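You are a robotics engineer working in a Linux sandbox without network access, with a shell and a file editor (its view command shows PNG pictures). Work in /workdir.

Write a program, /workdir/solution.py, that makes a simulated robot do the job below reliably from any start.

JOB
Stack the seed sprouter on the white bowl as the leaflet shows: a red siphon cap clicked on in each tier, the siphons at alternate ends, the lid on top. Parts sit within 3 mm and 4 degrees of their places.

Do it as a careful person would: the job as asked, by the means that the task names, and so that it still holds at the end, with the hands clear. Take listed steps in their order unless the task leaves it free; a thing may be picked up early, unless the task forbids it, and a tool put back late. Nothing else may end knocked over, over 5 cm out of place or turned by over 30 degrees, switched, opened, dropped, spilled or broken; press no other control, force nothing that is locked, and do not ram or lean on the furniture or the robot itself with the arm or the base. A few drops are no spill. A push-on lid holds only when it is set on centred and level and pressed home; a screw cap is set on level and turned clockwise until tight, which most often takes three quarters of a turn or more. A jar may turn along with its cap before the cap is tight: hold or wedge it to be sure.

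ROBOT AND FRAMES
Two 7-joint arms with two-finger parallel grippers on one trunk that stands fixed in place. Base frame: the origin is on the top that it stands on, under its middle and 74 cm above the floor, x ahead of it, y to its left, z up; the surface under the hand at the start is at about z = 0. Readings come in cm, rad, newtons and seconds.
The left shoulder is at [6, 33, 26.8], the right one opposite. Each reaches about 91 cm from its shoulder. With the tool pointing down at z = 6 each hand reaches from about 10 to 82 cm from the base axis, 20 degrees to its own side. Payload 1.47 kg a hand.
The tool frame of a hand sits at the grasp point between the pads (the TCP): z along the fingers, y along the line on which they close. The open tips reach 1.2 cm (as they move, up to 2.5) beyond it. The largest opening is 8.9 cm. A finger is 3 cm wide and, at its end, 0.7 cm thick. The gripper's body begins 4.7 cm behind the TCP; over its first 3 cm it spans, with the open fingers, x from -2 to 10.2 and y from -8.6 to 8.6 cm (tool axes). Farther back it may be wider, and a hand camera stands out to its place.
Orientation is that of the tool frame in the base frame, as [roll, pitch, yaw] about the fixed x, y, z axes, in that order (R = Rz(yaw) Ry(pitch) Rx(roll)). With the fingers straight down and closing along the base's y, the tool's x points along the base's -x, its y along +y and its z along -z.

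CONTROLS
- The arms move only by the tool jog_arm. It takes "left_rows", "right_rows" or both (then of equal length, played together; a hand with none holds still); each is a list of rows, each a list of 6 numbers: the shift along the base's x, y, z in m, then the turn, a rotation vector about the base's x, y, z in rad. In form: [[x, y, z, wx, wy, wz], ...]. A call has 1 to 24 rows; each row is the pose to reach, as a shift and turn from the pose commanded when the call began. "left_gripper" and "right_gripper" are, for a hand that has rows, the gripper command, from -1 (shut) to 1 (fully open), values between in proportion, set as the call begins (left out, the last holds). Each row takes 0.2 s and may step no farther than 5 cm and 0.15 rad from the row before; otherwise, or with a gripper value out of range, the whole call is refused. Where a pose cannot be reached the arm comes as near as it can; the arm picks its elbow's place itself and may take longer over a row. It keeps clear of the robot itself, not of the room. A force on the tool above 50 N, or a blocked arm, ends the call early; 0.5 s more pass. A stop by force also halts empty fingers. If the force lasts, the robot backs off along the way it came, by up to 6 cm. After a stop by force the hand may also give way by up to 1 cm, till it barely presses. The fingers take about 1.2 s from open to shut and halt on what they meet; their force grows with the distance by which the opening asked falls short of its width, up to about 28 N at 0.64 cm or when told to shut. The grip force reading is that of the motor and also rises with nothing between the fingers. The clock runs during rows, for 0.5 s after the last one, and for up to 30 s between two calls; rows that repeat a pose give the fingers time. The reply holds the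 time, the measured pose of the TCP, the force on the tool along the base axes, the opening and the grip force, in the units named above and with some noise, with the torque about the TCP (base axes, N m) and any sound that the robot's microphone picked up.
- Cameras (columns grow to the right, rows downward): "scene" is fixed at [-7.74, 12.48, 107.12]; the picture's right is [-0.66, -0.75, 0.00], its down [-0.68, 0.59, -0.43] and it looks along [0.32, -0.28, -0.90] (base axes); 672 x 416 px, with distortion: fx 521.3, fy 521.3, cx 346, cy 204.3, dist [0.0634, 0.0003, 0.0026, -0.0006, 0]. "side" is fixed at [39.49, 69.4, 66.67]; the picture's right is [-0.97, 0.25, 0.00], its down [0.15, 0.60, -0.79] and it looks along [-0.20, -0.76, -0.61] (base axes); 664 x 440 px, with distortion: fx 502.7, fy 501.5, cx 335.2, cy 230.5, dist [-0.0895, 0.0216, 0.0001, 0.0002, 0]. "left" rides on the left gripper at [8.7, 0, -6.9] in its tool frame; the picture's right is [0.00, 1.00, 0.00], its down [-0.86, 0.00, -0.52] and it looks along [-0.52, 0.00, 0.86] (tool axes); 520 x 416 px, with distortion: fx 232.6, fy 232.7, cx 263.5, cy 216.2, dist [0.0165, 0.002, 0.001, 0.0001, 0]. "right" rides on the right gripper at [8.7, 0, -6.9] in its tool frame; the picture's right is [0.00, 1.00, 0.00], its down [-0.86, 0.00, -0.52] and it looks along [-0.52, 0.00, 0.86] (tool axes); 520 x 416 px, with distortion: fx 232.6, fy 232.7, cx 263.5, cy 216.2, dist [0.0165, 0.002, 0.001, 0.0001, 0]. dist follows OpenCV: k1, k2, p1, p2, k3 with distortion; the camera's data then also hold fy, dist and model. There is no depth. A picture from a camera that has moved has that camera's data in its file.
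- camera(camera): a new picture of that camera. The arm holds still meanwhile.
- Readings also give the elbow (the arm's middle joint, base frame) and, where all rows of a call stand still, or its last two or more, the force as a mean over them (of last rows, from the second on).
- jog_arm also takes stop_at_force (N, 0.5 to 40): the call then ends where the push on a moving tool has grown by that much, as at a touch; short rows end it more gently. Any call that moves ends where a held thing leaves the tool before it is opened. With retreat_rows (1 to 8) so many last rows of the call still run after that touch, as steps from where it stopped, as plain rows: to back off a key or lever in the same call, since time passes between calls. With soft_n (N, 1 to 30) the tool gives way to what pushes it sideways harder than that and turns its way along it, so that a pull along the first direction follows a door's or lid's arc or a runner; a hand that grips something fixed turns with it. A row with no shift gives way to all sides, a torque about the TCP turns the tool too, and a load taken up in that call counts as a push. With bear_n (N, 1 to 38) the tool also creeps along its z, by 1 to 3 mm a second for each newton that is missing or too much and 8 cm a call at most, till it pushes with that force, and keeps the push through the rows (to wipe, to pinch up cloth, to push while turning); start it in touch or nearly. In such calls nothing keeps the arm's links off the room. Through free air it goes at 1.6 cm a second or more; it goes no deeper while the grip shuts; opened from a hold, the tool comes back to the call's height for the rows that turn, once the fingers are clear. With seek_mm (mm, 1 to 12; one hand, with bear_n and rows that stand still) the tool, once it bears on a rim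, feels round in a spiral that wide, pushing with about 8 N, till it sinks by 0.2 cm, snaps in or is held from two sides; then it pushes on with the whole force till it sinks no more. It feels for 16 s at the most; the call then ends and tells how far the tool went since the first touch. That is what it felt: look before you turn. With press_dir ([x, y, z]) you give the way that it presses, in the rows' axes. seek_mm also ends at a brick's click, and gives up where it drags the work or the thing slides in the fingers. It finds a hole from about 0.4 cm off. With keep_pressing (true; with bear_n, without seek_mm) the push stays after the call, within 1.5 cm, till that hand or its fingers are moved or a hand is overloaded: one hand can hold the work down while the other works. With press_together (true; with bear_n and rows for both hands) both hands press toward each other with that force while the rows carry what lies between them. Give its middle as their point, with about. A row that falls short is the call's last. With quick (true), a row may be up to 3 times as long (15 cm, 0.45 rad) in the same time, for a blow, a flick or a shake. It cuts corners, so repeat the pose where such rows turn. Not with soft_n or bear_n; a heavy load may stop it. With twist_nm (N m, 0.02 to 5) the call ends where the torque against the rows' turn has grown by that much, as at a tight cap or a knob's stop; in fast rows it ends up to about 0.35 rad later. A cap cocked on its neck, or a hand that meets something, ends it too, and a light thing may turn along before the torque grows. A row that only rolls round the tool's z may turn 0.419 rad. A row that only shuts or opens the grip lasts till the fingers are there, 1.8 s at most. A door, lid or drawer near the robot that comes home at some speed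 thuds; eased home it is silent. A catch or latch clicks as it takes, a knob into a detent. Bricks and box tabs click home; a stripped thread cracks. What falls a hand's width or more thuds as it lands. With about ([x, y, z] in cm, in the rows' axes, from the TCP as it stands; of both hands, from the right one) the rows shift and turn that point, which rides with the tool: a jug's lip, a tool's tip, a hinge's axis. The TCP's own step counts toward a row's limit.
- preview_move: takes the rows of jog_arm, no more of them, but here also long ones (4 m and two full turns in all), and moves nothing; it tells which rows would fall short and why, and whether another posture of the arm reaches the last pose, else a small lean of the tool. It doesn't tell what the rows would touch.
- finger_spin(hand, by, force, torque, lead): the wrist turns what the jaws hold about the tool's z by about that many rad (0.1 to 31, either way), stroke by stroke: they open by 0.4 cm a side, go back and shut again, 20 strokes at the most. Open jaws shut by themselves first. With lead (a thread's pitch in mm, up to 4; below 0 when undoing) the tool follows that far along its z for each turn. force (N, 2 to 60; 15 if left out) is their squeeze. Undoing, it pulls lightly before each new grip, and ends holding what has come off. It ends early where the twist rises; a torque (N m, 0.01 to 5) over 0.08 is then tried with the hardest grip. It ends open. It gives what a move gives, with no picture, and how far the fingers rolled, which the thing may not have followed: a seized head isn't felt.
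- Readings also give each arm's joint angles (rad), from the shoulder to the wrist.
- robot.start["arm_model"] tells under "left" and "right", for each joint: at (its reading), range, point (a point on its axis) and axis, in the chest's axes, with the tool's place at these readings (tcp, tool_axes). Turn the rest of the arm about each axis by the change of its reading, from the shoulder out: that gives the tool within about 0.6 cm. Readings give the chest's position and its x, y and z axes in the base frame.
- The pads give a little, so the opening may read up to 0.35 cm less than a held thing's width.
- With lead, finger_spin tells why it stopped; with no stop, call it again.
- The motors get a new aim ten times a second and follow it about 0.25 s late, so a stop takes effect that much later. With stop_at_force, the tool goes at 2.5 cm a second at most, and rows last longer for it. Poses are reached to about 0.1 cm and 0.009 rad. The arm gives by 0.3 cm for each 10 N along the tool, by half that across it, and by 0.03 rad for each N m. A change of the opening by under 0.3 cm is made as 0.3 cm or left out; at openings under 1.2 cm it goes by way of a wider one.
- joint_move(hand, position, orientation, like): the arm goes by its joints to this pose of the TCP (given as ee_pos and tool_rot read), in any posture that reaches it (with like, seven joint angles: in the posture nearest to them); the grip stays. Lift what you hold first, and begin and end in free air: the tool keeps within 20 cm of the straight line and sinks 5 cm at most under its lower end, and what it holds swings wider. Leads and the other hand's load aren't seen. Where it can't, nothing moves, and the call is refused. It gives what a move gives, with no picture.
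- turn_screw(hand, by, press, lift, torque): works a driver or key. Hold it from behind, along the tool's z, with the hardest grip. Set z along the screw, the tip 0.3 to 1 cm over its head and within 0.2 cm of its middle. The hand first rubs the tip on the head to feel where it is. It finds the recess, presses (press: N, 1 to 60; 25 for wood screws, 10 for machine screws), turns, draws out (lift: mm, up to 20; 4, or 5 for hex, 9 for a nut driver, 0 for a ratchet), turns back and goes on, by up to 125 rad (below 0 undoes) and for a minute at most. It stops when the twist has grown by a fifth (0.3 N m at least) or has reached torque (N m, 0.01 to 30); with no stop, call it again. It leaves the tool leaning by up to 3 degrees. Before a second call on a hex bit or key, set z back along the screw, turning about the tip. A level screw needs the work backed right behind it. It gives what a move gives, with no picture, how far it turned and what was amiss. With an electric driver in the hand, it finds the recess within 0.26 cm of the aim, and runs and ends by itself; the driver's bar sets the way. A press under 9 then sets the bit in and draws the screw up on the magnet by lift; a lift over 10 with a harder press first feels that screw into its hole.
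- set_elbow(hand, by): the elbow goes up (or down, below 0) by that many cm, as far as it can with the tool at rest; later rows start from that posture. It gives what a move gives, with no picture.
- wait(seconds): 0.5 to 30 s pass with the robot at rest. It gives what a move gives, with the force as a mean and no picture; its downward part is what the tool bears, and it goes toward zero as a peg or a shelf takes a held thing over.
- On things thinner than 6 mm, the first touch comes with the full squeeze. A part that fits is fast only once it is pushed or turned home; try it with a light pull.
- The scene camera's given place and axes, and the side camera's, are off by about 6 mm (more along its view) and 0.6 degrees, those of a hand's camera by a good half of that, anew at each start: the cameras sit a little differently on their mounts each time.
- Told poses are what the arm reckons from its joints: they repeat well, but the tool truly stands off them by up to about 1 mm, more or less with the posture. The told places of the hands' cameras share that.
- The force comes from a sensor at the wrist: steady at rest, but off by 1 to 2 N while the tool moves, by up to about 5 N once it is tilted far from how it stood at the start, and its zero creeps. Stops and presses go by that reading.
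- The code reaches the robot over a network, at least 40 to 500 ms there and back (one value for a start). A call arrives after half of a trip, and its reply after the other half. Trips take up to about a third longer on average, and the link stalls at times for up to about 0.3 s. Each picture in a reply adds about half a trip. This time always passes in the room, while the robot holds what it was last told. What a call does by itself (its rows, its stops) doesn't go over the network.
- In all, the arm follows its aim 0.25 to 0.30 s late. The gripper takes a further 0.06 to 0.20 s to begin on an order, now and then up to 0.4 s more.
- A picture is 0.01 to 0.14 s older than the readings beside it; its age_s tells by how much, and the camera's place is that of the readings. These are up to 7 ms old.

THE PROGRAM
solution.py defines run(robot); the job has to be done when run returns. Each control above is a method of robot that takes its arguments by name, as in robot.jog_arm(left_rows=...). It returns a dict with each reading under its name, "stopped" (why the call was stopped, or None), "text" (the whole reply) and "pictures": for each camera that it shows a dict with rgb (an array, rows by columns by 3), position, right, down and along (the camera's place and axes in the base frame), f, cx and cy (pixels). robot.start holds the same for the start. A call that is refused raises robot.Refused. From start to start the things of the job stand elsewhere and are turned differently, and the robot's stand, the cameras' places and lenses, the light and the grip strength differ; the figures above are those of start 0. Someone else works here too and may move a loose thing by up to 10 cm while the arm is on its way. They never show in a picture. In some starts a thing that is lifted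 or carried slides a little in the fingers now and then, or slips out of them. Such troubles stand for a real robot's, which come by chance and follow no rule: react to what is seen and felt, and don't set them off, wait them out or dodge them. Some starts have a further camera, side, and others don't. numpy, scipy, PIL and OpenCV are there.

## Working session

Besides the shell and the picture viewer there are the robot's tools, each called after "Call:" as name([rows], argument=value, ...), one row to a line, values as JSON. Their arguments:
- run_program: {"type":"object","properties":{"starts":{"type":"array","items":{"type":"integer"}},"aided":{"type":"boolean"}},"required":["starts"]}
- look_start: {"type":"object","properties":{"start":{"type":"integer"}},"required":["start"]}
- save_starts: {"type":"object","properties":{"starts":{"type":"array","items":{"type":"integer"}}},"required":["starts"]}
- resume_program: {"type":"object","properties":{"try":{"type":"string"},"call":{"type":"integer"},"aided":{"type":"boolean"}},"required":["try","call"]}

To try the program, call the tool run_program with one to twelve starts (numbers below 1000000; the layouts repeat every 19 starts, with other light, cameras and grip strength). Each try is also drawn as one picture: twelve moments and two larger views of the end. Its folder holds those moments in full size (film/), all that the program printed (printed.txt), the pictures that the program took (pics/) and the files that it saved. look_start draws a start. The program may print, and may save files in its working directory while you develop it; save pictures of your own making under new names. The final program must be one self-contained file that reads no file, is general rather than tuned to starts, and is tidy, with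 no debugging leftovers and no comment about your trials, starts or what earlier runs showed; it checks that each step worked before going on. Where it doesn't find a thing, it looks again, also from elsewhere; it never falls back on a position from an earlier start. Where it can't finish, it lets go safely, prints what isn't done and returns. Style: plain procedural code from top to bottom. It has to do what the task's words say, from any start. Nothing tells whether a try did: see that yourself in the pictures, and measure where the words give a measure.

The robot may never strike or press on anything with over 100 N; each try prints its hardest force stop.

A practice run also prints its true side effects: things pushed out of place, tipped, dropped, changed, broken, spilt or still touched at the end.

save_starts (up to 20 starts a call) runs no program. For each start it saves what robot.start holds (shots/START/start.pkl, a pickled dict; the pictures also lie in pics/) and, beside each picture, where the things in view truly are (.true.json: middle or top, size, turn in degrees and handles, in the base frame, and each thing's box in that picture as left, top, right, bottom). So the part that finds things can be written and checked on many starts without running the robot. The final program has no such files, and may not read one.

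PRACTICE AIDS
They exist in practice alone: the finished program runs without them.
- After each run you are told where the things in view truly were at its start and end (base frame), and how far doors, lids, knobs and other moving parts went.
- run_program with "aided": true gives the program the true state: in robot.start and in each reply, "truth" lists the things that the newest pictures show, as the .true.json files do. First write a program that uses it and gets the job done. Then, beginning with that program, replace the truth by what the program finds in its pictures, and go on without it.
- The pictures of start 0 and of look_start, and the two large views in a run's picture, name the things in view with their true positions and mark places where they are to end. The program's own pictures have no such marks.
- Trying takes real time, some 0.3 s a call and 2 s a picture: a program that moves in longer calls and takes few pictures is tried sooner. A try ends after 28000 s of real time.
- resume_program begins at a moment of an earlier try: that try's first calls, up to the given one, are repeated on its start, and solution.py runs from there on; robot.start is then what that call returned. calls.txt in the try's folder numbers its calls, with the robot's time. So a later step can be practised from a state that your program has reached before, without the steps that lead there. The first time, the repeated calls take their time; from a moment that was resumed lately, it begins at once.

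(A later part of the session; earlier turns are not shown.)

```bash
cd /workdir && ls && wc -l src/*.py && cat src/a_head.py && cat src/b_motion.py
```

```text
build.py
dev_cam.py
dev_env.py
dev_fit0.py
dev_kin.py
dev_list.py
dev_m.py
dev_set.py
dev_sph.py
dev_t1.py
dev_v1.py
dev_v2.py
dev_v3.py
dev_wrap.py
ex1.py
ex2.py
ex3.py
ex4.py
ex5.py
ex6.py
ex7.py
ex8.py
lib0.py
lib1.py
lib2.py
pics
runs
shots
solution.py
src
start0
v
  109 src/a_head.py
  391 src/b_motion.py
  382 src/c_vision.py
  268 src/d_look.py
 1150 total
"""Stack the seed sprouter on its bowl in the leaflet's order: tier, cap, tier, cap, tier, cap, lid.

Lengths are in cm, forces in N.  A thing is a dict with its kind, its place p and its axes R.
The origin of a bowl or tier is the middle of its rim, with x toward the (first) siphon; that of
the lid is the middle of its upper face; that of a cap is its middle, with z toward its shut end.
"""
import cv2
import numpy as np
from scipy.ndimage import gaussian_filter1d, map_coordinates
from scipy.optimize import least_squares
from scipy.spatial.distance import cdist
from scipy.spatial.transform import Rotation

# ---------------------------------------------------------------- the parts

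HALF_LENGTH, HALF_WIDTH, CORNER = 7.5, 5.0, 1.6
WALL = 0.28
BOWL_HEIGHT = 4.8
TIER_RISE = 3.4             # from rim to rim in the stack
FOOT = 0.6                  # how far a tier or the lid reaches into the rim below it
LID_PLATE = 0.3
KNOB_RADIUS, KNOB_HEIGHT = 1.1, 2.0
CAP_RADIUS, CAP_HALF = 0.85, 1.1
SPIGOT = np.array([4.85, 0.0, -3.2])     # the cap's seat in a tier
BOARD = 0.9
LEAFLET_HALF, LEAFLET_DEPTH, LEAFLET_HEIGHT = 21.0, 19.3, 26.5
COLOUR = {"bowl": "white", "tier": "green", "lid": "white", "cap": "red"}
# How far a standing thing's place (cm) and turn (rad) may be off a rough sighting.
STANDING = {"bowl": (3, 3, 0.05, 1e-3, 1e-3, 0.2), "tier": (3, 3, 0.5, 0.01, 0.01, 0.2), "lid": (3, 3, 0.7, 0.1, 0.1, 0.2)}
DEPTH = {"bowl": BOWL_HEIGHT, "tier": TIER_RISE + FOOT, "lid": LID_PLATE + FOOT}

# ---------------------------------------------------------------- the robot

HANDS = ("right", "left")
MIRROR = {"left": -1.0, "right": 1.0}
SHOULDER = {"left": np.array([6.0, 33.0, 26.8]), "right": np.array([6.0, -33.0, 26.8])}
LINKS = np.array([[0, 0, 0], [0, 0, 0], [0, 0, 29.3], [5.25, 0, 0], [-7.75, 0, 34.25], [0, 0, 0], [-7.6, 0, 9.7]])
JOINT_MIN = np.array([-3.05, -1.4, -1.6, 0.45, -2.1, 0.0, -3.05])
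JOINT_MAX = np.array([3.05, 2.05, 1.6, 3.159, 2.1, 3.10, 3.05])
JOINT_SPARE = np.array([0.25, 0.2, 0.25, 0.1, 0.2, 0.15, 0.25])
# Balls that fill the right arm (the left one mirrors it): link, place in the link's frame, radius.
ARM_BALLS = np.array([
    (0, 0, 0, -28.8, 6.5), (0, 0, 0, -22, 4.8), (0, 0, 0, -17, 4.6), (0, 0, 0, -12, 4.6), (0, 0, 0, -6, 4.8),
    (0, 0, 0, 0, 5), (1, 0, 7.5, 0, 5), (1, 0, 7.5, 6, 4.6), (1, 0, 7.5, 12, 5), (1, 0, 0, 12, 5),
    (1, 0, 0, 18, 4.6), (2, 2, 0, -6, 5), (2, 5.25, 0, 0, 5), (3, 0, -7.5, 0, 4.8), (3, -7.75, -7.5, 7.75, 4.8),
    (3, -7.75, 0, 8, 4.8), (3, -7.75, 0, 14, 4.2), (4, 0, 0, -15, 4.2), (4, 0, -3, -10, 3.6), (4, 0, -7, -5, 3.4),
    (4, 0, -7, 0, 4), (5, 0, 0, 0, 4.2), (5, -7.6, 0, -3, 4.6), (5, -7.6, 0, 4, 4.2)])
# The post between the arms, as balls in the base frame.
POST_BALLS = np.array([(0, 0, 0, 6), (5, 0, 9, 4.5), (0, 0, 9, 4.5), (-7, 0, 9, 4.5)]
                      + [(-0.255 * (z - 10), 0, z, 3) for z in range(14, 75, 4)])
CAMERA_PLACE = np.array([8.7, 0.0, -6.9])           # in the tool frame
CAMERA_ALONG = np.array([-0.516, 0.0, 0.856])
CAMERA_DOWN = np.array([-0.856, 0.0, -0.516])
CAMERA_SLANT = 31.0
MOUNT_DOUBT = np.array([0.5, 0.5, 1.0, 0.01, 0.01, 0.01])
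LOOKOUT = np.array([0.0, -0.95, 0.0, 2.42, 0.2, 1.42, 0.0])
PARKED = np.array([0.0, -0.7, 0.0, 1.7, 0.0, 2.0, 0.0])
BLUR = 0.25                 # pixels
WIDE = 8.9
PAD_HALF = 1.5
SAFE_HEIGHT = 5.6           # over all that lies loose on the table
UP = np.array([0.0, 0.0, 1.0])

# What the program knows: the newest readings, the cameras' corrections and the things on the table.
state = {}


def turn(axis, degrees):
    return Rotation.from_euler(axis, degrees, degrees=True).as_matrix()


def unit(v):
    return v / np.maximum(np.linalg.norm(v, axis=-1, keepdims=True), 1e-9)


def yaw_of(R):
    return np.degrees(np.arctan2(R[1, 0], R[0, 0]))


def tilt_of(R):
    return np.degrees(np.arccos(np.clip(R[2, 2], -1, 1)))


def angle_between(A, B):
    return np.degrees(Rotation.from_matrix(A @ B.T).magnitude())


def wrap(degrees):
    return (degrees + 180) % 360 - 180


def thing(kind, p, R):
    return {"kind": kind, "p": np.array(p, float), "R": np.array(R, float)}


def tool_axes(yaw, lean=0.0):
    """Fingers down, camera toward yaw; a lean above 0 raises the camera's side."""
    return turn("z", yaw) @ turn("y", -lean) @ np.diag([1.0, -1.0, -1.0])


def tip_reach(gap):
    """How far the finger tips stand beyond the TCP at this opening."""
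    return np.sqrt(5.5 ** 2 - (gap / 2 - 0.9) ** 2) - 3.0


def other(hand):
    return "left" if hand == "right" else "right"


# ---------------------------------------------------------------- kinematics

def forward(hand, q):
    """For many sets of joint angles: TCP, tool axes, and each link's origin and axes."""
    q = np.atleast_2d(q)
    R = np.tile(np.eye(3), (len(q), 1, 1))
    p = np.tile(SHOULDER[hand], (len(q), 1))
    origins, frames = [], []
    for i in range(7):
        p = p + R @ LINKS[i]
        angle = q[:, i:i + 1] * (1.0 if i % 2 else MIRROR[hand])
        c, s = np.cos(angle), np.sin(angle)
        x, y, z = R[:, :, 0], R[:, :, 1], R[:, :, 2]
        R = np.stack([c * x - s * z, y, s * x + c * z] if i % 2 else [c * x + s * y, c * y - s * x, z], -1)
        origins.append(p)
        frames.append(R)
    return p + 15.0 * R[:, :, 2], R * [-1, -1, 1], np.stack(origins, 1), np.stack(frames, 1)


def inverse(hand, p, R, q, rounds):
    """Joint angles near q that reach the poses p, R, and which of them do."""
    q = np.array(q, float)
    miss = np.ones(len(q))
    for _ in range(rounds):
        todo = np.flatnonzero(miss > 5e-4)
        if not len(todo):
            break
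        tcp, tool, origins, frames = forward(hand, q[todo])
        axes = np.where((np.arange(7) % 2 == 1)[:, None], frames[..., 1], MIRROR[hand] * frames[..., 2])
        error = np.hstack([(p[todo] - tcp) / 25, Rotation.from_matrix(R[todo] @ tool.transpose(0, 2, 1)).as_rotvec()])
        J = np.concatenate([np.cross(axes, tcp[:, None] - origins) / 25, axes], 2)
        step = (J @ np.linalg.solve(J.transpose(0, 2, 1) @ J + 1e-3 * np.eye(6), error[..., None]))[..., 0]
        q[todo] += step * np.minimum(1, 0.5 / (np.abs(step).max(1, keepdims=True) + 1e-9))
        miss[todo] = np.abs(error).max(1)
    return q, miss < 2e-3


def first_guesses(hand, p, R):
    """Postures to begin the search from: the elbow up or to a side."""
    w = p - 24.7 * R[:, :, 2] - SHOULDER[hand]
    heading = np.arctan2(w[:, 1], w[:, 0])
    pitch = np.arctan2(R[:, 0, 2] * np.cos(heading) + R[:, 1, 2] * np.sin(heading), R[:, 2, 2]) % (2 * np.pi)
    guesses = []
    for swivel, roll in ((0, 0), (0.6, 0), (-0.6, 0), (0.7, 1.2), (-0.7, -1.2)):
        out = np.maximum(np.hypot(w[:, 0], w[:, 1]) - 7 * np.cos(roll), 5)
        d = np.clip(np.hypot(out, w[:, 2]), 16, 63)
        q2 = 1.394 - np.arctan2(w[:, 2], out) - np.arccos((29.77 ** 2 + d * d - 35.12 ** 2) / (2 * 29.77 * d))
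        q4 = 3.542 - np.arccos((29.77 ** 2 + 35.12 ** 2 - d * d) / (2 * 29.77 * 35.12))
        zero = np.zeros(len(p))
        q = np.stack([MIRROR[hand] * heading - swivel, q2, zero + swivel, q4, zero + roll, pitch - q2 - q4, zero], 1)
        rest = forward(hand, q)[1].transpose(0, 2, 1) @ R
        q[:, 6] = MIRROR[hand] * np.arctan2(rest[:, 1, 0] - rest[:, 0, 1], rest[:, 0, 0] + rest[:, 1, 1])
        guesses.append(q)
    return np.stack(guesses, 1)


# ---------------------------------------------------------------- keeping clear

def hand_balls(gap):
    """Balls that fill a hand, in the tool frame: place, radius, and the room that each is to keep."""
    tip = tip_reach(gap)
    balls = [(0, 0, -16.5, 4.4, 0.8), (9.3, 0, -8.3, 2.0, 0.5), (6, 0, -10.7, 1.2, 0.5)]
    for s in (-1, 1):
        balls += [(0, 2 * s, -8, 3.3, 0.6), (0, 1.3 * s, -12, 3.7, 0.6), (1.5, 3.6 * s, -6, 1.6, 0.5),
                  (-1.2, 3.6 * s, -6, 1.6, 0.5), (-4.5, 0.8 * s, -9.4, 1.9, 0.4),
                  (0, s * (4 + 0.37 * gap), -4.9, 1.4, 0.4), (0, s * (gap / 2 + 1.3), tip - 4.4, 1.3, 0.3)]
        balls += [(x, s * (gap / 2 + 0.35), tip - 0.35, 0.36, 0.1) for x in (-1.15, -0.4, 0.4, 1.15)]
        balls += [(x, s * (gap / 2 + 0.65), tip - z, 0.66, 0.1) for x in (-0.9, 0, 0.9) for z in (1.7, 2.9)]
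    return np.array(balls)


def outline(inset=0.0, per_side=0):
    """Points round the rounded rectangle of bowl, tiers and lid."""
    points = []
    for k, (sx, sy) in enumerate(((1, 1), (-1, 1), (-1, -1), (1, -1))):
        angles = (k + np.linspace(0, 1, 7)) * np.pi / 2
        arc = (CORNER - inset) * np.stack([np.cos(angles), np.sin(angles)], 1)
        points.append(arc + [sx * (HALF_LENGTH - CORNER), sy * (HALF_WIDTH - CORNER)])
    for k in range(4):
        points[k] = np.vstack([points[k], np.linspace(points[k][-1], points[(k + 1) % 4][0], per_side + 2)[1:-1]])
    return np.vstack(points)


def load_balls(load):
    """Balls round a held thing, whose pose is given in the tool frame."""
    if load["kind"] == "cap":
        return np.array([[*load["p"], 1.0, 0.0]])
    ring = outline(0.5, 4)[::2]
    heights = {-0.5, 0.5 - DEPTH[load["kind"]]}
    points = np.vstack([np.c_[ring, np.full(len(ring), z)] for z in heights]) @ load["R"].T + load["p"]
    return np.c_[points, np.full(len(points), 0.5), np.full(len(points), 0.3)]


def robot_balls(hand, q, gap, load=None):
    """Centres of the balls of an arm, its hand and its load; their radii, room and link numbers."""
    tcp, tool, origins, frames = forward(hand, q)
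    links = ARM_BALLS[:, 0].astype(int)
    local = ARM_BALLS[:, 1:4] * [1, MIRROR[hand], 1]
    arm = origins[:, links] + np.einsum("nkij,kj->nki", frames[:, links], local)
    end = hand_balls(gap) if load is None else np.vstack([hand_balls(gap), load_balls(load)])
    centres = np.concatenate([arm, tcp[:, None] + end[:, :3] @ tool.transpose(0, 2, 1)], 1)
    return (centres, np.r_[ARM_BALLS[:, 4], end[:, 3]], np.r_[np.full(len(links), 1.0), end[:, 4]],
            np.r_[links, np.full(len(end), 7)])


def prism_distance(across, z, bottom, top):
    along = np.maximum(z - top, bottom - z)
    return np.hypot(np.maximum(across, 0), np.maximum(along, 0)) + np.minimum(np.maximum(across, along), 0)


def across_outline(points):
    """Signed distance from the rounded rectangle, as seen from above."""
    a, b = np.abs(points[..., 0]) - HALF_LENGTH + CORNER, np.abs(points[..., 1]) - HALF_WIDTH + CORNER
    return np.hypot(np.maximum(a, 0), np.maximum(b, 0)) + np.minimum(np.maximum(a, b), 0) - CORNER


def distance_to(item, points):
    """Signed distance of points from a thing."""
    v = (points - item["p"]) @ item["R"]
    x, y, z = v[..., 0], v[..., 1], v[..., 2]
    if item["kind"] == "cap":
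        return prism_distance(np.hypot(x, y) - CAP_RADIUS, z, -CAP_HALF, CAP_HALF)
    if item["kind"] == "leaflet":
        ramp = (z * LEAFLET_DEPTH - x * LEAFLET_HEIGHT) / np.hypot(LEAFLET_DEPTH, LEAFLET_HEIGHT)
        return np.maximum(np.maximum(ramp, z - LEAFLET_HEIGHT), np.abs(y) - LEAFLET_HALF) - 1.0
    across = across_outline(v)
    if item["kind"] == "lid":
        knob = prism_distance(np.hypot(x, y) - KNOB_RADIUS, z, 0, KNOB_HEIGHT)
        return np.minimum(prism_distance(across, z, -DEPTH["lid"], 0), knob)
    bottom = -DEPTH[item["kind"]]
    walls = prism_distance(np.abs(across + WALL / 2) - WALL / 2, z, bottom, 0)
    return np.minimum(walls, prism_distance(across, z, bottom, bottom + 0.6))


def stack_parts():
    """The bowl and what has been stacked on it."""
    bowl = state["bowl"]
    if bowl is None:
        return []
    return [bowl] + [tier_seat(level) for level in range(state["level"])]


def tier_seat(level):
    """Where the tier of this level belongs: the siphons lie at alternate ends."""
    bowl = state["bowl"]
    return thing("tier", bowl["p"] + UP * TIER_RISE * (level + 1), bowl["R"] @ turn("z", 180 * level))


def obstacles(spare=()):
    items = stack_parts() + state["tiers"] + state["caps"] + [state["lid"], state["leaflet"]]
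    return [item for item in items if item is not None and not any(item is s for s in spare)]


def ball_gaps(centres, radii, balls):
    gaps = cdist(centres.reshape(-1, 3), balls[:, :3]) - balls[:, 3]
    return gaps.min(1).reshape(centres.shape[:2]) - radii


def clearance(hand, q, gap, load=None, spare=(), floor=-0.5, partner=PARKED):
    """The least room to spare of each posture; below 0 it comes too near something."""
    centres, radii, room, links = robot_balls(hand, q, gap, load)
    moving = links >= 1
    C, r = centres[:, moving], radii[moving] + room[moving]
    ground = np.maximum(np.where(room[moving] > 0.35, BOARD, -1.0), floor)
    front = state["front"] - C[..., 0]
    spaces = [np.minimum(C[..., 2] - ground, np.minimum(front, C[..., 1] - state["side"])) - r]
    spaces += [distance_to(item, C) - r for item in obstacles(spare)]
    rest, rest_radii, _, rest_links = robot_balls(other(hand), partner, WIDE)
    spaces.append(ball_gaps(C, r, np.vstack([POST_BALLS, np.c_[rest[0], rest_radii + (rest_links > 0)]])))
    least = np.min(spaces, axis=(0, 2))
    for near, far in ((links <= 1, links >= 4), ((links == 2) | (links == 3), links >= 5), (links == 4, links == 7)):
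        gaps = np.linalg.norm(centres[:, near, None] - centres[:, None, far], axis=3)
        least = np.minimum(least, (gaps - radii[near, None] - radii[far]).min((1, 2)) - 0.5)
    return least


def best_postures(hand, routes, gap, load, spare, floor):
    """Routes are lists of tool poses that lie a short straight move apart.

    Gives the cost of each route (inf: not to be done) and the posture at its last pose.
    """
    places = np.array([[p for p, _ in route] for route in routes])
    axes = np.array([[R for _, R in route] for route in routes])
    q = first_guesses(hand, places[:, 0], axes[:, 0])
    owner = np.repeat(np.arange(len(routes)), q.shape[1])
    q = q.reshape(-1, 7)
    cost = np.zeros(len(q))
    for k in range(places.shape[1]):
        q, good = inverse(hand, places[owner, k], axes[owner, k], q, 12 if k else 25)
        if k == 0:
            q = np.where(np.arange(7) % 2 == 0, (q + np.pi) % (2 * np.pi) - np.pi, q)
        good &= ((q > JOINT_MIN + JOINT_SPARE) & (q < JOINT_MAX - JOINT_SPARE)).all(1)
        good &= np.linalg.norm((forward(hand, q)[2][:, 5] - SHOULDER[hand])[:, :2], axis=1) > 9
        q, owner, cost = q[good], owner[good], cost[good]
        if not len(q):
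            break
        room = clearance(hand, q, gap, load, spare, floor)
        awkward = (0.6 * np.abs(q[:, 2]) + 0.4 * np.abs(q[:, 4]) + 3 * np.maximum(0.35 - np.abs(q[:, 5]), 0)
                   + np.maximum(np.abs(q[:, 6]) - 2.3, 0) + 3 * np.maximum(q[:, 3] - 2.9, 0))
        cost += (awkward + 1.5 * np.maximum(1 - room, 0)) / places.shape[1]
        q, owner, cost = q[room > 0], owner[room > 0], cost[room > 0]
    cost += 0.15 * np.abs(q - joints(hand)).max(1, initial=0)
    costs, postures = np.full(len(routes), np.inf), np.zeros((len(routes), 7))
    for i in np.argsort(-cost):
        costs[owner[i]], postures[owner[i]] = cost[i], q[i]
    return costs, postures


def choose(hand, options, gap, load=None, spare=(), floor=-0.5):
    """The cheapest of these options (each has a cost and a route) that the hand can do, with its posture, or None."""
    options = sorted(options, key=lambda option: option["cost"])
    best = None
    for k in range(0, len(options), 24):
        batch = options[k:k + 24]
        if best and batch[0]["cost"] + 0.4 > best["cost"]:
            break
        costs, postures = best_postures(hand, [option["route"] for option in batch], gap, load, spare, floor)
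        for option, cost, posture in zip(batch, costs + [option["cost"] for option in batch], postures):
            if cost < (best["cost"] if best else np.inf):
                best = {**option, "cost": cost, "hand": hand, "posture": posture}
    return best


def cheapest(plans):
    return min((plan for plan in plans if plan), key=lambda plan: plan["cost"], default=None)


def lowest(p, R, gap, load=None):
    """The height of the lowest point of a hand and its load."""
    balls = hand_balls(gap) if load is None else np.vstack([hand_balls(gap), load_balls(load)])
    return (p[2] + balls[:, :3] @ R[2] - balls[:, 3] - balls[:, 4]).min()


def hover_over(p, R, gap, load=None, least=3.0):
    """The pose straight over this one from which the hand may travel."""
    return p + UP * max(least, SAFE_HEIGHT + 0.8 - lowest(p, R, gap, load)), R


def line_between(a, b):
    return np.linspace(a, b, int(np.abs(b - a)[:6].max() / 0.06 + np.abs(b - a)[6] / 0.15) + 3)


def find_path(hand, goal, gap, load):
    """Postures to pass through on the way to goal, or None."""
    start, partner = joints(hand), joints(other(hand))
    least = min(0.0, clearance(hand, np.array([start, goal]), gap, load, (), SAFE_HEIGHT, partner).min() - 0.05)

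    def free(a, b):
        line = line_between(a, b)
        ends = np.minimum(np.arange(len(line)), np.arange(len(line))[::-1])
        return (clearance(hand, line, gap, load, (), SAFE_HEIGHT, partner) > least + np.minimum(0.1 * ends, 0.4)).all()

    if free(start, goal):
        return [goal]
    tcp, tool = forward(hand, np.array([start, goal]))[:2]
    for rise in (4, 8, 14):
        (a, b), good = inverse(hand, tcp + UP * rise, tool, np.array([start, goal]), 20)
        if good.all() and (np.array([a, b]) > JOINT_MIN).all() and (np.array([a, b]) < JOINT_MAX).all():
            for path in ([a, goal], [b, goal], [a, b, goal]):
                if all(free(u, v) for u, v in zip([start] + path, path)):
                    return path
    random = np.random.default_rng(1)
    trees = [[[start]], [[goal]]]
    for k in range(400):
        grow, meet = trees[k % 2], trees[1 - k % 2]
        base = grow[random.integers(len(grow))]
        via = base[-1] + random.uniform(0, 0.6) * (meet[0][0] - base[-1]) + random.normal(0, 0.35, 7)
        via = np.clip(via, JOINT_MIN + JOINT_SPARE, JOINT_MAX - JOINT_SPARE)
        if forward(hand, via)[2][0, :, 2].max() < 70 and free(base[-1], via):
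            grow.append(base + [via])
            near = min(meet, key=lambda branch: np.abs(branch[-1] - via).sum() + len(branch))
            if free(via, near[-1]):
                path = grow[-1] + near[::-1]
                return (path[::-1] if k % 2 else path)[1:]
    return None


# ---------------------------------------------------------------- moving

def call(control, **arguments):
    """Use a control and keep its readings."""
    reply = getattr(state["robot"], control)(**arguments)
    state["read"].update(reply)
    return reply


def joints(hand):
    return np.array(state["read"][hand + "_joint angles"], float)


def opening(hand):
    return state["read"][hand + "_finger_gap"]


def force(hand):
    return np.array(state["read"][hand + "_contact_force"], float)


def pose(hand):
    read = state["read"]
    return np.array(read[hand + "_ee_pos"], float), Rotation.from_euler("xyz", read[hand + "_tool_rot"]).as_matrix()


def set_gap(hand, gap):
    command = float(np.clip(2 * gap / WIDE - 1, -1, 1))
    for _ in range(2):
        if gap == 0 or abs(opening(hand) - gap) > 0.3:
            call("jog_arm", **{hand + "_rows": [[0.0] * 6], hand + "_gripper": command})
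        if gap == 0 and state["read"][hand + "_grasp_force"] > 10:
            break


def jog(hand, p, R=None, pace=2.5, **options):
    """A straight move to a pose, at pace cm a row; tells why it stopped, if it did."""
    p0, R0 = pose(hand)
    shift = (p - p0) / 100
    rotation = np.zeros(3) if R is None else Rotation.from_matrix(R @ R0.T).as_rotvec()
    count = int(np.clip(np.ceil(max(np.linalg.norm(p - p0) / pace, np.linalg.norm(rotation) / 0.1)), 1, 24))
    rows = [(np.r_[shift, rotation] * (k + 1) / count).tolist() for k in range(count)]
    return call("jog_arm", **{hand + "_rows": rows}, **options)["stopped"]


def settle(hand, p, R):
    """Go to a near pose as exactly as the arm can."""
    for _ in range(3):
        now, axes = pose(hand)
        if np.linalg.norm(now - p) < 0.04 and angle_between(axes, R) < 0.3:
            break
        if jog(hand, p, R, pace=1.5):
            return False
    return np.linalg.norm(pose(hand)[0] - p) < 0.3


def lower(hand, p, R, touch=3.5):
    """Go down to a pose, the last of it slowly, and stop at a touch; gives how far short the hand stays."""
    stopped = None
    if pose(hand)[0][2] - p[2] > 1.7:
        stopped = jog(hand, p + UP * 1.2, R, pace=0.35, stop_at_force=touch + 1)
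    if not stopped:
        stopped = jog(hand, p, R, pace=0.12, stop_at_force=touch)
    log("   lowered", pose(hand)[0] - p, force(hand), bool(stopped))
    return pose(hand)[0][2] - p[2]


def rise(hand, by, pace=1.5):
    return jog(hand, pose(hand)[0] + UP * by, pace=pace)


def come_clear(hand):
    """Go straight up till the hand and its load are clear of all things."""
    for _ in range(3):
        gap, load = opening(hand), state["load"][hand]
        missing = SAFE_HEIGHT + 0.2 - lowest(*pose(hand), gap, load)
        if missing < 0 and min((distance_to(item, pose(hand)[0]) for item in stack_parts()), default=9) > 3.2:
            break
        rise(hand, max(missing + 0.5, 2.5))


def joint_line(hand, goal):
    """Go by the joints, in pieces short enough to stay on the path that was checked."""
    line = line_between(joints(hand), goal)
    tcp, tool = forward(hand, line)[:2]
    chord = np.linspace(tcp[0], tcp[-1], len(tcp))
    if np.linalg.norm(tcp - chord, axis=1).max() > 10 or min(tcp[0, 2], tcp[-1, 2]) - tcp[:, 2].min() > 3:
        return joint_line(hand, line[len(line) // 2]) and joint_line(hand, goal)
    try:
        reply = call("joint_move", hand=hand, position=tcp[-1].tolist(), like=goal.tolist(),
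                     orientation=Rotation.from_matrix(tool[-1]).as_euler("xyz").tolist())
    except state["robot"].Refused:
        log("REFUSED", hand, joints(hand), goal)
        return False
    log("OFF POSTURE", hand, goal, joints(hand)) if np.abs(joints(hand) - goal).max() > 0.3 else None
    return not reply["stopped"]


def go_to(hand, goal):
    """Take the hand, and what it holds, to a posture through free air."""
    if np.abs(joints(hand) - goal).max() < 0.03:
        return True
    come_clear(hand)
    path = find_path(hand, goal, opening(hand), state["load"][hand])
    log("NO PATH", hand, joints(hand), goal) if path is None else None
    return path is not None and all(joint_line(hand, q) for q in path)


def travel(plan):
    """Park the other arm and go to a plan's posture."""
    idle = other(plan["hand"])
    if np.abs(joints(idle) - PARKED).max() > 0.2 and not (go_to(idle, LOOKOUT) and go_to(idle, PARKED)):
        return False
    return go_to(plan["hand"], plan["posture"])
```

```bash
cd /workdir && cat src/c_vision.py
```

```text
# ---------------------------------------------------------------- pictures

def placed(item, points):
    return points @ item["R"].T + item["p"]


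def moved(item, change, frame=None):
    """The thing shifted and turned in its own frame, or in another one."""
    origin, axes = frame or (item["p"], item["R"])
    rotation = Rotation.from_rotvec(axes @ change[3:]).as_matrix()
    return {**item, "p": origin + axes @ change[:3] + rotation @ (item["p"] - origin), "R": rotation @ item["R"]}


def held(hand):
    """What a hand holds, in the base frame."""
    p, R = pose(hand)
    load = state["load"][hand]
    return thing(load["kind"], p + R @ load["p"], R @ load["R"])


def in_tool(p, R, item):
    return thing(item["kind"], (item["p"] - p) @ R, R.T @ item["R"])


def corners(kind):
    """Points whose hull is the thing; for all but a cap, the first ring of them is the rim."""
    if kind == "cap":
        angles = np.linspace(0, 2 * np.pi, 32, endpoint=False)
        rings = ((CAP_RADIUS, -CAP_HALF), (CAP_RADIUS, CAP_HALF - 0.12), (CAP_RADIUS - 0.12, CAP_HALF))
        return np.vstack([np.c_[r * np.cos(angles), r * np.sin(angles), np.full(32, z)] for r, z in rings])
    if kind == "leaflet":
        side = ((-1, 0), (LEAFLET_DEPTH, 0), (LEAFLET_DEPTH, LEAFLET_HEIGHT), (LEAFLET_DEPTH - 1, LEAFLET_HEIGHT))
        return np.array([(x, s * (LEAFLET_HALF + 1), z) for x, z in side for s in (-1, 1)])
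    rings = ((0, 0), (0, FOOT - DEPTH[kind]), (WALL, -DEPTH[kind]))
    return np.vstack([np.c_[outline(inset), np.full(len(outline()), z)] for inset, z in rings])


def in_camera(view, points):
    camera = moved(view["told"], state["mount"][view["name"]])
    return (points - camera["p"]) @ camera["R"]


def eye(view):
    return moved(view["told"], state["mount"][view["name"]])["p"]


def project(view, points):
    v = in_camera(view, points)
    x, y = np.clip(np.moveaxis(v[..., :2] / np.maximum(v[..., 2:], 0.05), -1, 0), -30, 30)
    k1, k2, p1, p2, k3 = view["dist"]
    r2 = np.minimum(x * x + y * y, 2.5)
    gain = 1 + r2 * (k1 + r2 * (k2 + r2 * k3))
    bent = [x * gain + 2 * p1 * x * y + p2 * (r2 + 2 * x * x), y * gain + p1 * (r2 + 2 * y * y) + 2 * p2 * x * y]
    return np.stack(bent, -1) * view["focal"] + view["centre"]


def ray(view, pixel):
    K = np.array([[view["focal"][0], 0, view["centre"][0]], [0, view["focal"][1], view["centre"][1]], [0, 0, 1]])
    flat = cv2.undistortPoints(np.array([[pixel]], float), K, view["dist"])[0, 0]
    return unit(moved(view["told"], state["mount"][view["name"]])["R"] @ np.r_[flat, 1])


def sample(image, pixels):
    return map_coordinates(image, [pixels[..., 1], pixels[..., 0]], order=1, output=np.float32)


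def cover(view, mask, points):
    """Blank out what lies behind the hull of these points."""
    ahead = points[in_camera(view, points)[:, 2] > 0.5]
    if len(ahead) >= 3:
        cv2.fillConvexPoly(mask, cv2.convexHull(project(view, ahead).round().astype(np.int32)), 0)


def free_pixels(view, hand):
    """1 where neither the camera's own hand nor another part of the robot is in the way."""
    mask = np.zeros(view["shape"], np.float32)
    mask[3:-3, 3:-3] = 1
    star = unit(np.array([v for v in np.ndindex(3, 3, 3) if v != (1, 1, 1)]) - 1.0)
    for centre, radius in zip(POST_BALLS[:, :3], POST_BALLS[:, 3]):
        cover(view, mask, centre + radius * star)
    for arm in HANDS:
        centres, radii, _, links = robot_balls(arm, joints(arm), opening(arm))
        for centre, radius, link in zip(centres[0], radii, links):
            if arm != hand or link <= 2:
                cover(view, mask, centre + (radius + 0.5) * star)
    if hand in HANDS:
        p, R = pose(hand)
        inner, tip = opening(hand) / 2, tip_reach(opening(hand))
        finger = np.array([(x, y, z) for x in (-1.7, 1.7) for y, z in (
            (inner - 0.1, tip + 0.15), (inner + 0.9, tip + 0.15), (inner + 1.6, tip - 3), (inner - 0.1, -4.7),
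            (5.5 + 0.75 * inner, -4.7))])
        body = np.array([(x, y, z) for x in (-3.0, 3.2) for y in (-6, 6) for z in (-4.5, -7)])
        for part in (finger, finger * [1, -1, 1], body):
            cover(view, mask, part @ R.T + p)
    return mask


def take_picture(name):
    """A picture with maps of how green, white and red it is when set against the table's wood."""
    call("wait", seconds=0.5)
    return read_picture(name, state["robot"].camera(camera=name)["pictures"][name])


def read_picture(name, shot):
    axes = Rotation.from_matrix(np.c_[shot["right"], shot["down"], shot["along"]]).as_matrix()
    view = {"name": name, "told": thing("camera", shot["position"], axes), "shape": shot["rgb"].shape[:2],
            "focal": np.array([shot["f"], shot.get("fy", shot["f"])]), "centre": np.array([shot["cx"], shot["cy"]]),
            "dist": np.array(shot.get("dist", np.zeros(5)), float)}
    view["free"] = free_pixels(view, name)
    rgb = cv2.GaussianBlur(np.asarray(shot["rgb"], np.float32), (0, 0), 0.7)
    if name not in state["wood"]:
        pixels = project(view, ground_grid(10, 60, -45, 50, 1.0, 0.0))
        colours = np.stack([sample(rgb[..., k], pixels) for k in range(3)], -1)[sample(view["free"], pixels) > 0.5]
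        colours = (colours + 1) / (colours[:, :1] + 1)
        warm = colours[(colours[:, 1] < 0.97) & (colours[:, 1] > 0.55)]
        state["wood"][name] = np.median(warm[warm[:, 2] <= np.percentile(warm[:, 2], 75)], axis=0)
    r, g, b = np.moveaxis(rgb / state["wood"][name], -1, 0)
    plain = 0.68 * r + 0.32 * b
    view["bright"] = r
    view["blue"] = np.log((b + 6) / (r + 6))
    view["amount"] = {"green": g - plain, "white": b - r, "red": (r - g) / np.sqrt(r + g + 20)}
    green = np.clip((np.log((g + 6) / (plain + 6)) - 0.08) / 0.2, 0, 1)
    view["share"] = {"green": green, "white": np.clip((view["blue"] - 0.06) / 0.2, 0, 1) * (1 - green),
                     "red": np.clip((np.log((r + 6) / (g + 6)) - 0.2) / 0.4, 0, 1)}
    return view


def hide(view, items):
    """The same picture with these things blanked out."""
    mask = view["free"].copy()
    for item in items:
        if item is not None:
            cover(view, mask, placed(item, corners(item["kind"]) * 1.04))
    return {**view, "free": mask}


def ground_grid(x0, x1, y0, y1, cell, z):
    y, x = np.meshgrid(np.arange(y0, y1, cell), np.arange(x0, x1, cell))
    return np.stack([x, y, np.full(x.shape, z)], -1)


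def from_above(views, colour, grid):
    """How much of a colour the points of a grid show (0.5 where no picture has them), and which are seen."""
    total, weight = np.zeros((2,) + grid.shape[:-1], np.float32)
    for view in views:
        pixels = project(view, grid)
        steep = np.abs(unit(grid - eye(view))[..., 2]) ** 12 * (sample(view["free"], pixels) > 0.99)
        total += steep * sample(view["share"][colour], pixels)
        weight += steep
    return np.where(weight > 0, total / (weight + 1e-20), 0.5).astype(np.float32), weight > 0


# ---------------------------------------------------------------- fitting outlines

def edge_points(view, item, reach, rim_only):
    """Where a thing's outline runs in a picture: its own points, their pixels and normals, and how many were sought."""
    local = corners(item["kind"])
    v = in_camera(view, placed(item, local))
    flat = v[:, :2] / np.maximum(v[:, 2:], 0.5) * view["focal"]
    a = cv2.convexHull(flat.astype(np.float32), returnPoints=False)[:, 0]
    b = np.roll(a, -1)
    length = np.linalg.norm(flat[b] - flat[a], axis=1)
    ends = np.cumsum(length)
    along = np.linspace(0, ends[-1], 48 if item["kind"] == "cap" else 160, endpoint=False)
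    k = np.searchsorted(ends, along, side="right")
    points = local[b[k]] + ((ends[k] - along) / length[k])[:, None] * (local[a[k]] - local[b[k]])
    pixels = project(view, placed(item, points))
    normals = unit(flat[b[k]] - flat[a[k]])[:, ::-1] * [1, -1]
    use = (sample(view["free"], pixels + 3 * normals) > 0.99) & (sample(view["free"], pixels - 3 * normals) > 0.99)
    if rim_only:
        use &= points[:, 2] > -1e-6
    points, pixels, normals = points[use], pixels[use], normals[use]
    steps = np.arange(-reach - 4, reach + 4.1, 0.25)
    across = pixels[:, None] + steps[:, None] * normals[:, None]
    colour = COLOUR[item["kind"]]
    share = sample(view["share"][colour], across)
    profile = share if reach > 2 else sample(view["amount"][colour], across)
    fall = -gaussian_filter1d(profile, 3, axis=1, order=1)
    fall *= (sample(view["free"], across) > 0.99) * (1 - 0.4 * (steps / reach) ** 2 * (reach > 2))
    best = fall[:, 16:-16].argmax(1) + 16
    rows = np.arange(len(best))
    before, peak, after = fall[rows, best - 1], fall[rows, best], fall[rows, best + 1]
    offset = steps[best] + 0.125 * np.clip((after - before) / np.maximum(2 * peak - before - after, 1e-6), -1, 1)
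    good = (share[rows, best - 8] - share[rows, best + 12] > 0.25) & (peak >= np.maximum(before, after))
    return points[good], (pixels + offset[:, None] * normals)[good], normals[good], len(points)


def edge_errors(view, item, edges):
    points, pixels, normals, _ = edges
    return ((project(view, placed(item, points)) - pixels) * normals).sum(1)


def fit(views, item, doubt, reaches=(12, 6, 3, 2, 2), rim_only=False, frame=None):
    """Lay a thing's outline on the pictures' edges; doubt tells how far each of its six freedoms may be off.

    The result also holds the share of the outline that was found, and how well that fixes its place.
    """
    doubt = np.array(doubt, float)
    change = np.zeros(7)        # the seventh is how far blur and shade shift all edges outward
    for reach in reaches:
        edges = [edge_points(view, moved(item, change[:6] * doubt, frame), reach, rim_only) for view in views]

        def errors(x):
            now = moved(item, x[:6] * doubt, frame)
            return np.concatenate([edge_errors(view, now, e) + BLUR * x[6] for view, e in zip(views, edges)] + [x])

        solution = least_squares(errors, change, loss="cauchy", f_scale=max(0.5, reach / 4), max_nfev=25)
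        change = solution.x
    near = np.abs(solution.fun[:-7]) < 1.0
    J = solution.jac[:-7, :6][near]
    spread = np.sqrt(np.diag(np.linalg.inv(J.T @ J + np.eye(6)))) * doubt
    return {**moved(item, change[:6] * doubt, frame), "bias": BLUR * change[6], "found": near.sum() / max(sum(e[3] for e in edges), 20),
            "error": np.minimum(np.abs(solution.fun), 2).mean(), "spread": np.linalg.norm(spread[:3]), "edges": edges}


def fit_mount(hand, bowl, sightings):
    """Correct a hand camera's told place from the bowl's rim in several pictures.

    Gives the bowl as it then stands, and the worst picture's error in pixels.
    """
    bowl = thing("bowl", [*bowl["p"][:2], BOWL_HEIGHT], turn("z", yaw_of(bowl["R"])))

    def errors(x):
        state["mount"][hand] = x[:6] * MOUNT_DOUBT
        now = moved(bowl, x[7:] * STANDING["bowl"])
        return [edge_errors(view, now, edges) + BLUR * x[6] for view, edges in sightings]

    x = np.zeros(13)
    for scale in (5.0, 0.5):
        x = least_squares(lambda x: np.concatenate(errors(x) + [x]), x, loss="soft_l1", f_scale=scale, max_nfev=30).x
    left = np.array([np.median(np.abs(e)) for e in errors(x)])
    log("   mount", hand, state["mount"][hand][:3], np.degrees(state["mount"][hand][3:]), "bias", BLUR * x[6], left, moved(bowl, x[7:] * STANDING["bowl"])["p"])
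    return moved(bowl, x[7:] * STANDING["bowl"]), left.max()


# ---------------------------------------------------------------- finding things

def find_trays(views, kind, height, box, count):
    """The best places for a bowl, tier or lid within a box (x0, x1, y0, y1), each with its score."""
    cell = 0.4
    grid = ground_grid(box[0] - 10, box[1] + 10, box[2] - 10, box[3] + 10, cell, height - (1.5 if kind == "tier" else 0))
    image = from_above(views, COLOUR[kind], grid)[0]
    stamp = ground_grid(-10.4, 10.5, -10.4, 10.5, cell, 0.0)
    if kind == "tier":
        glare = from_above(views, "white", grid)[0]
        bonus = np.minimum(cv2.blur(image, (25, 25)) - 0.5, 0)
        image = np.maximum(image, np.minimum(image + glare, 0.7))
    else:
        green, seen = from_above(views, "green", grid + UP * (1.0 if kind == "lid" else -2.0))
        knob = np.minimum(cv2.dilate(cv2.blur(green * seen, (3, 3)), np.ones((7, 7))), 0.8)
        bonus = 0.6 * (knob - 0.8 if kind == "lid" else -knob)
    yaws = np.arange(0, 180, 6)
    scores = []
    for yaw in yaws:
        d = across_outline(stamp @ turn("z", yaw))
        inner, outer = (d < -0.2) & (d > -2.5), (d > 0.2) & (d < 1.6)
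        kernel = (inner / inner.sum() - 0.8 * outer / outer.sum()).astype(np.float32)
        scores.append(cv2.filter2D(image, -1, kernel) + bonus)
    scores = np.array(scores)[:, 25:-25, 25:-25]
    grid = grid[25:-25, 25:-25]
    found = []
    for _ in range(count):
        k, i, j = np.unravel_index(scores.argmax(), scores.shape)
        found.append({**thing(kind, [*grid[i, j, :2], height], turn("z", yaws[k])), "score": scores[k, i, j]})
        scores[:, across_outline((grid - found[-1]["p"]) @ found[-1]["R"]) < 3.5] = -1
    return found


def find_leaflet(views):
    """The leaflet is a long white sheet whose lower edge stands on the table, facing the robot."""
    grid = ground_grid(25, 80, -60, 70, 0.5, 0.0)
    image = from_above(views, "white", grid)[0]
    stamp = ground_grid(-10, 10.1, -26, 26.1, 0.5, 0.0)
    best = (-np.inf, None)
    for yaw in np.arange(-16, 17, 1.0):
        x, y, _ = np.moveaxis(stamp @ turn("z", yaw), -1, 0)
        inner = (x > 0) & (x < 2) & (np.abs(y) < LEAFLET_HALF)
        outer = (np.abs(x) < 2) & (np.abs(y) < LEAFLET_HALF + 3) & ~inner
        score = cv2.filter2D(image, -1, (inner / inner.sum() - outer / outer.sum()).astype(np.float32))
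        if score.max() > best[0]:
            best = (score.max(), thing("leaflet", grid.reshape(-1, 3)[score.argmax()], turn("z", yaw)))
    log("leaflet", best[0], best[1]["p"], yaw_of(best[1]["R"]))
    return best[1] if best[0] > 0.4 else None


def find_table_ends(views):
    """How far the wood runs to the right, where a wall stands, and to the left."""
    grid = ground_grid(12, 42, -90, 90, 1.0, 0.0)
    white, seen = from_above(views, "white", grid)
    wood = ((white < 0.25) & seen).mean(0) > 0.35
    return grid[0, wood, 1].min() + 1.5, grid[0, wood, 1].max()


def red_spots(view, height):
    """Cap-sized red spots: each with its place at this height, its pixel and its outline."""
    count, labels, stats, centres = cv2.connectedComponentsWithStats(
        ((view["share"]["red"] > 0.5) & (view["free"] > 0)).astype(np.uint8))
    spots = []
    for k in np.flatnonzero(stats[1:count, 4] >= 5) + 1:
        direction = ray(view, centres[k])
        p = eye(view) + direction * (height - eye(view)[2]) / min(direction[2], -0.1)
        area = stats[k, 4] * (in_camera(view, p)[2] / view["focal"][0]) ** 2
        if 0.5 < area < 16 and view["share"]["red"][labels == k].max() > 0.8:
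            hull = cv2.convexHull(np.argwhere(labels == k)[:, ::-1].astype(np.float32))[:, 0]
            spots.append({"p": p, "pixel": hull.min(0) / 2 + hull.max(0) / 2, "hull": hull, "area": area})
    return spots


def fit_cap(views, spots):
    """A cap from its spot in each of two or more pictures, with either end taken for the shut one."""
    across = [np.eye(3) - np.outer(d, d) for d in (ray(view, spot["pixel"]) for view, spot in zip(views, spots))]
    p = np.linalg.solve(sum(across), sum(M @ eye(view) for M, view in zip(across, views)))
    angles = np.linspace(0, 2 * np.pi, 16, endpoint=False)
    ways = np.array([np.cos(angles), np.sin(angles)])

    def misfit(cap):
        gaps = [(project(view, placed(cap, corners("cap"))) @ ways).max(0) - (spot["hull"] @ ways).max(0)
                for view, spot in zip(views, spots)]
        return sum(np.var(gap[:8] + gap[8:]) for gap in gaps)

    caps = []
    for tilts, lean_doubt in (((0,), 0.01), ((90,), 0.01), ((30, 60), 0.3)):
        guesses = [thing("cap", p, turn("z", yaw) @ turn("y", tilt)) for tilt in tilts for yaw in range(0, 360, 12)]
        guess = min(guesses, key=misfit)
        level = (p, turn("z", np.degrees(np.arctan2(-guess["R"][0, 1], guess["R"][1, 1]))))
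        cap = fit(views, guess, (1, 1, 1, 0.01, lean_doubt, 0.5), (4, 3, 2, 2), frame=level)
        leaning = 15 < tilt_of(cap["R"]) % 90 < 75
        if leaning or lean_doubt < 0.1:
            caps.append((cap["found"] - cap["error"] / 3 - 0.06 * leaning, cap))
    log("   cap fits", [(round(tilt_of(c["R"])), round(c["found"], 2), round(c["error"], 2), round(c["bias"], 2)) for _, c in caps])
    cap = max(caps, key=lambda pair: pair[0])[1]
    tilt, heading = tilt_of(cap["R"]), np.degrees(np.arctan2(cap["R"][1, 2], cap["R"][0, 2]))
    return {**cap, "R": turn("z", heading) @ turn("y", tilt if 15 < tilt % 90 < 75 else 90 * round(tilt / 90))}


def hole_votes(view, cap):
    """Above 0 where the picture shows that the cap's z points to its shut end, below 0 for the reverse."""
    angles = np.linspace(0, 2 * np.pi, 16, endpoint=False)
    circle = np.c_[np.cos(angles), np.sin(angles), np.zeros(16)]
    for end in (-1, 1):
        middle = UP * end * CAP_HALF
        facing = unit(eye(view) - placed(cap, middle)) @ cap["R"][:, 2] * end
        inner, outer = (project(view, placed(cap, middle + radius * circle)) for radius in (0.2, 0.68))
        if facing > 0.35 and sample(view["free"], outer).min() > 0.99:
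            ratio = sample(view["bright"], inner).mean() / np.median(sample(view["bright"], outer))
            log("   end", end, "facing", facing, "ratio", ratio)
            return end * np.clip((ratio - 0.72) / 0.2, -1, 1) * min(1.0, (facing - 0.3) / 0.25)
    return 0.0


def spigot_votes(view, tier):
    """Above 0 where the spigot is at the tier's +x end: it is round, and the ribs stop short of it."""
    marks = []
    for end in (1, -1):
        patch = ground_grid(4.0, 6.3, -3.2, 3.21, 0.08, -3.5) * [end, 1, 1]
        pixels = project(view, placed(tier, patch))
        image = np.log(sample(view["bright"], pixels) + 10)
        seen = sample(view["free"], pixels) > 0.99
        image = np.where(seen, image, np.nan)
        side = np.abs(patch[0, :, 1])
        strips = np.nanmean(image, axis=0) if seen.any(0).all() else np.zeros(len(side))
        ribs = np.abs(strips - gaussian_filter1d(strips, 3))[(side > 1.4) & (side < 3)].mean()
        steps = np.abs(image[4:] - image[:-4])[:, side < 1.0]
        marks.append((ribs + 1e-3, np.nanmean(steps) + 1e-3, seen.mean()))
    (ribs_a, round_a, seen_a), (ribs_b, round_b, seen_b) = marks
    log("   ribs", np.log(ribs_b / ribs_a), "round", np.log(round_a / round_b), seen_a, seen_b)
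    return np.log(ribs_b / ribs_a) + np.log(round_a / round_b) if min(seen_a, seen_b) > 0.9 else 0.0


def dot_votes(view, bowl):
    """Above 0 where the picture shows that the bowl's blue dot is on its -y wall, below 0 for the reverse."""
    angles = np.linspace(0, 2 * np.pi, 12, endpoint=False)
    for side in (-1, 1):
        middle = np.array([0.0, side * HALF_WIDTH, -BOWL_HEIGHT / 2])
        disc = middle + 0.55 * np.c_[np.cos(angles), np.zeros(12), np.sin(angles)]
        pixels = project(view, placed(bowl, np.array([disc, disc + [2.3, 0, 0], disc - [2.3, 0, 0]])))
        facing = unit(eye(view) - placed(bowl, middle)) @ bowl["R"][:, 1] * side
        if facing > 0.25 and sample(view["free"], pixels).min() > 0.99:
            blue = sample(view["blue"], pixels).mean(1)
            log("   dot side", side, "facing", facing, blue[0] - blue[1:].mean())
            return -side * np.clip((blue[0] - blue[1:].mean() - 0.12) / 0.1, -1, 1)
    return 0.0
```

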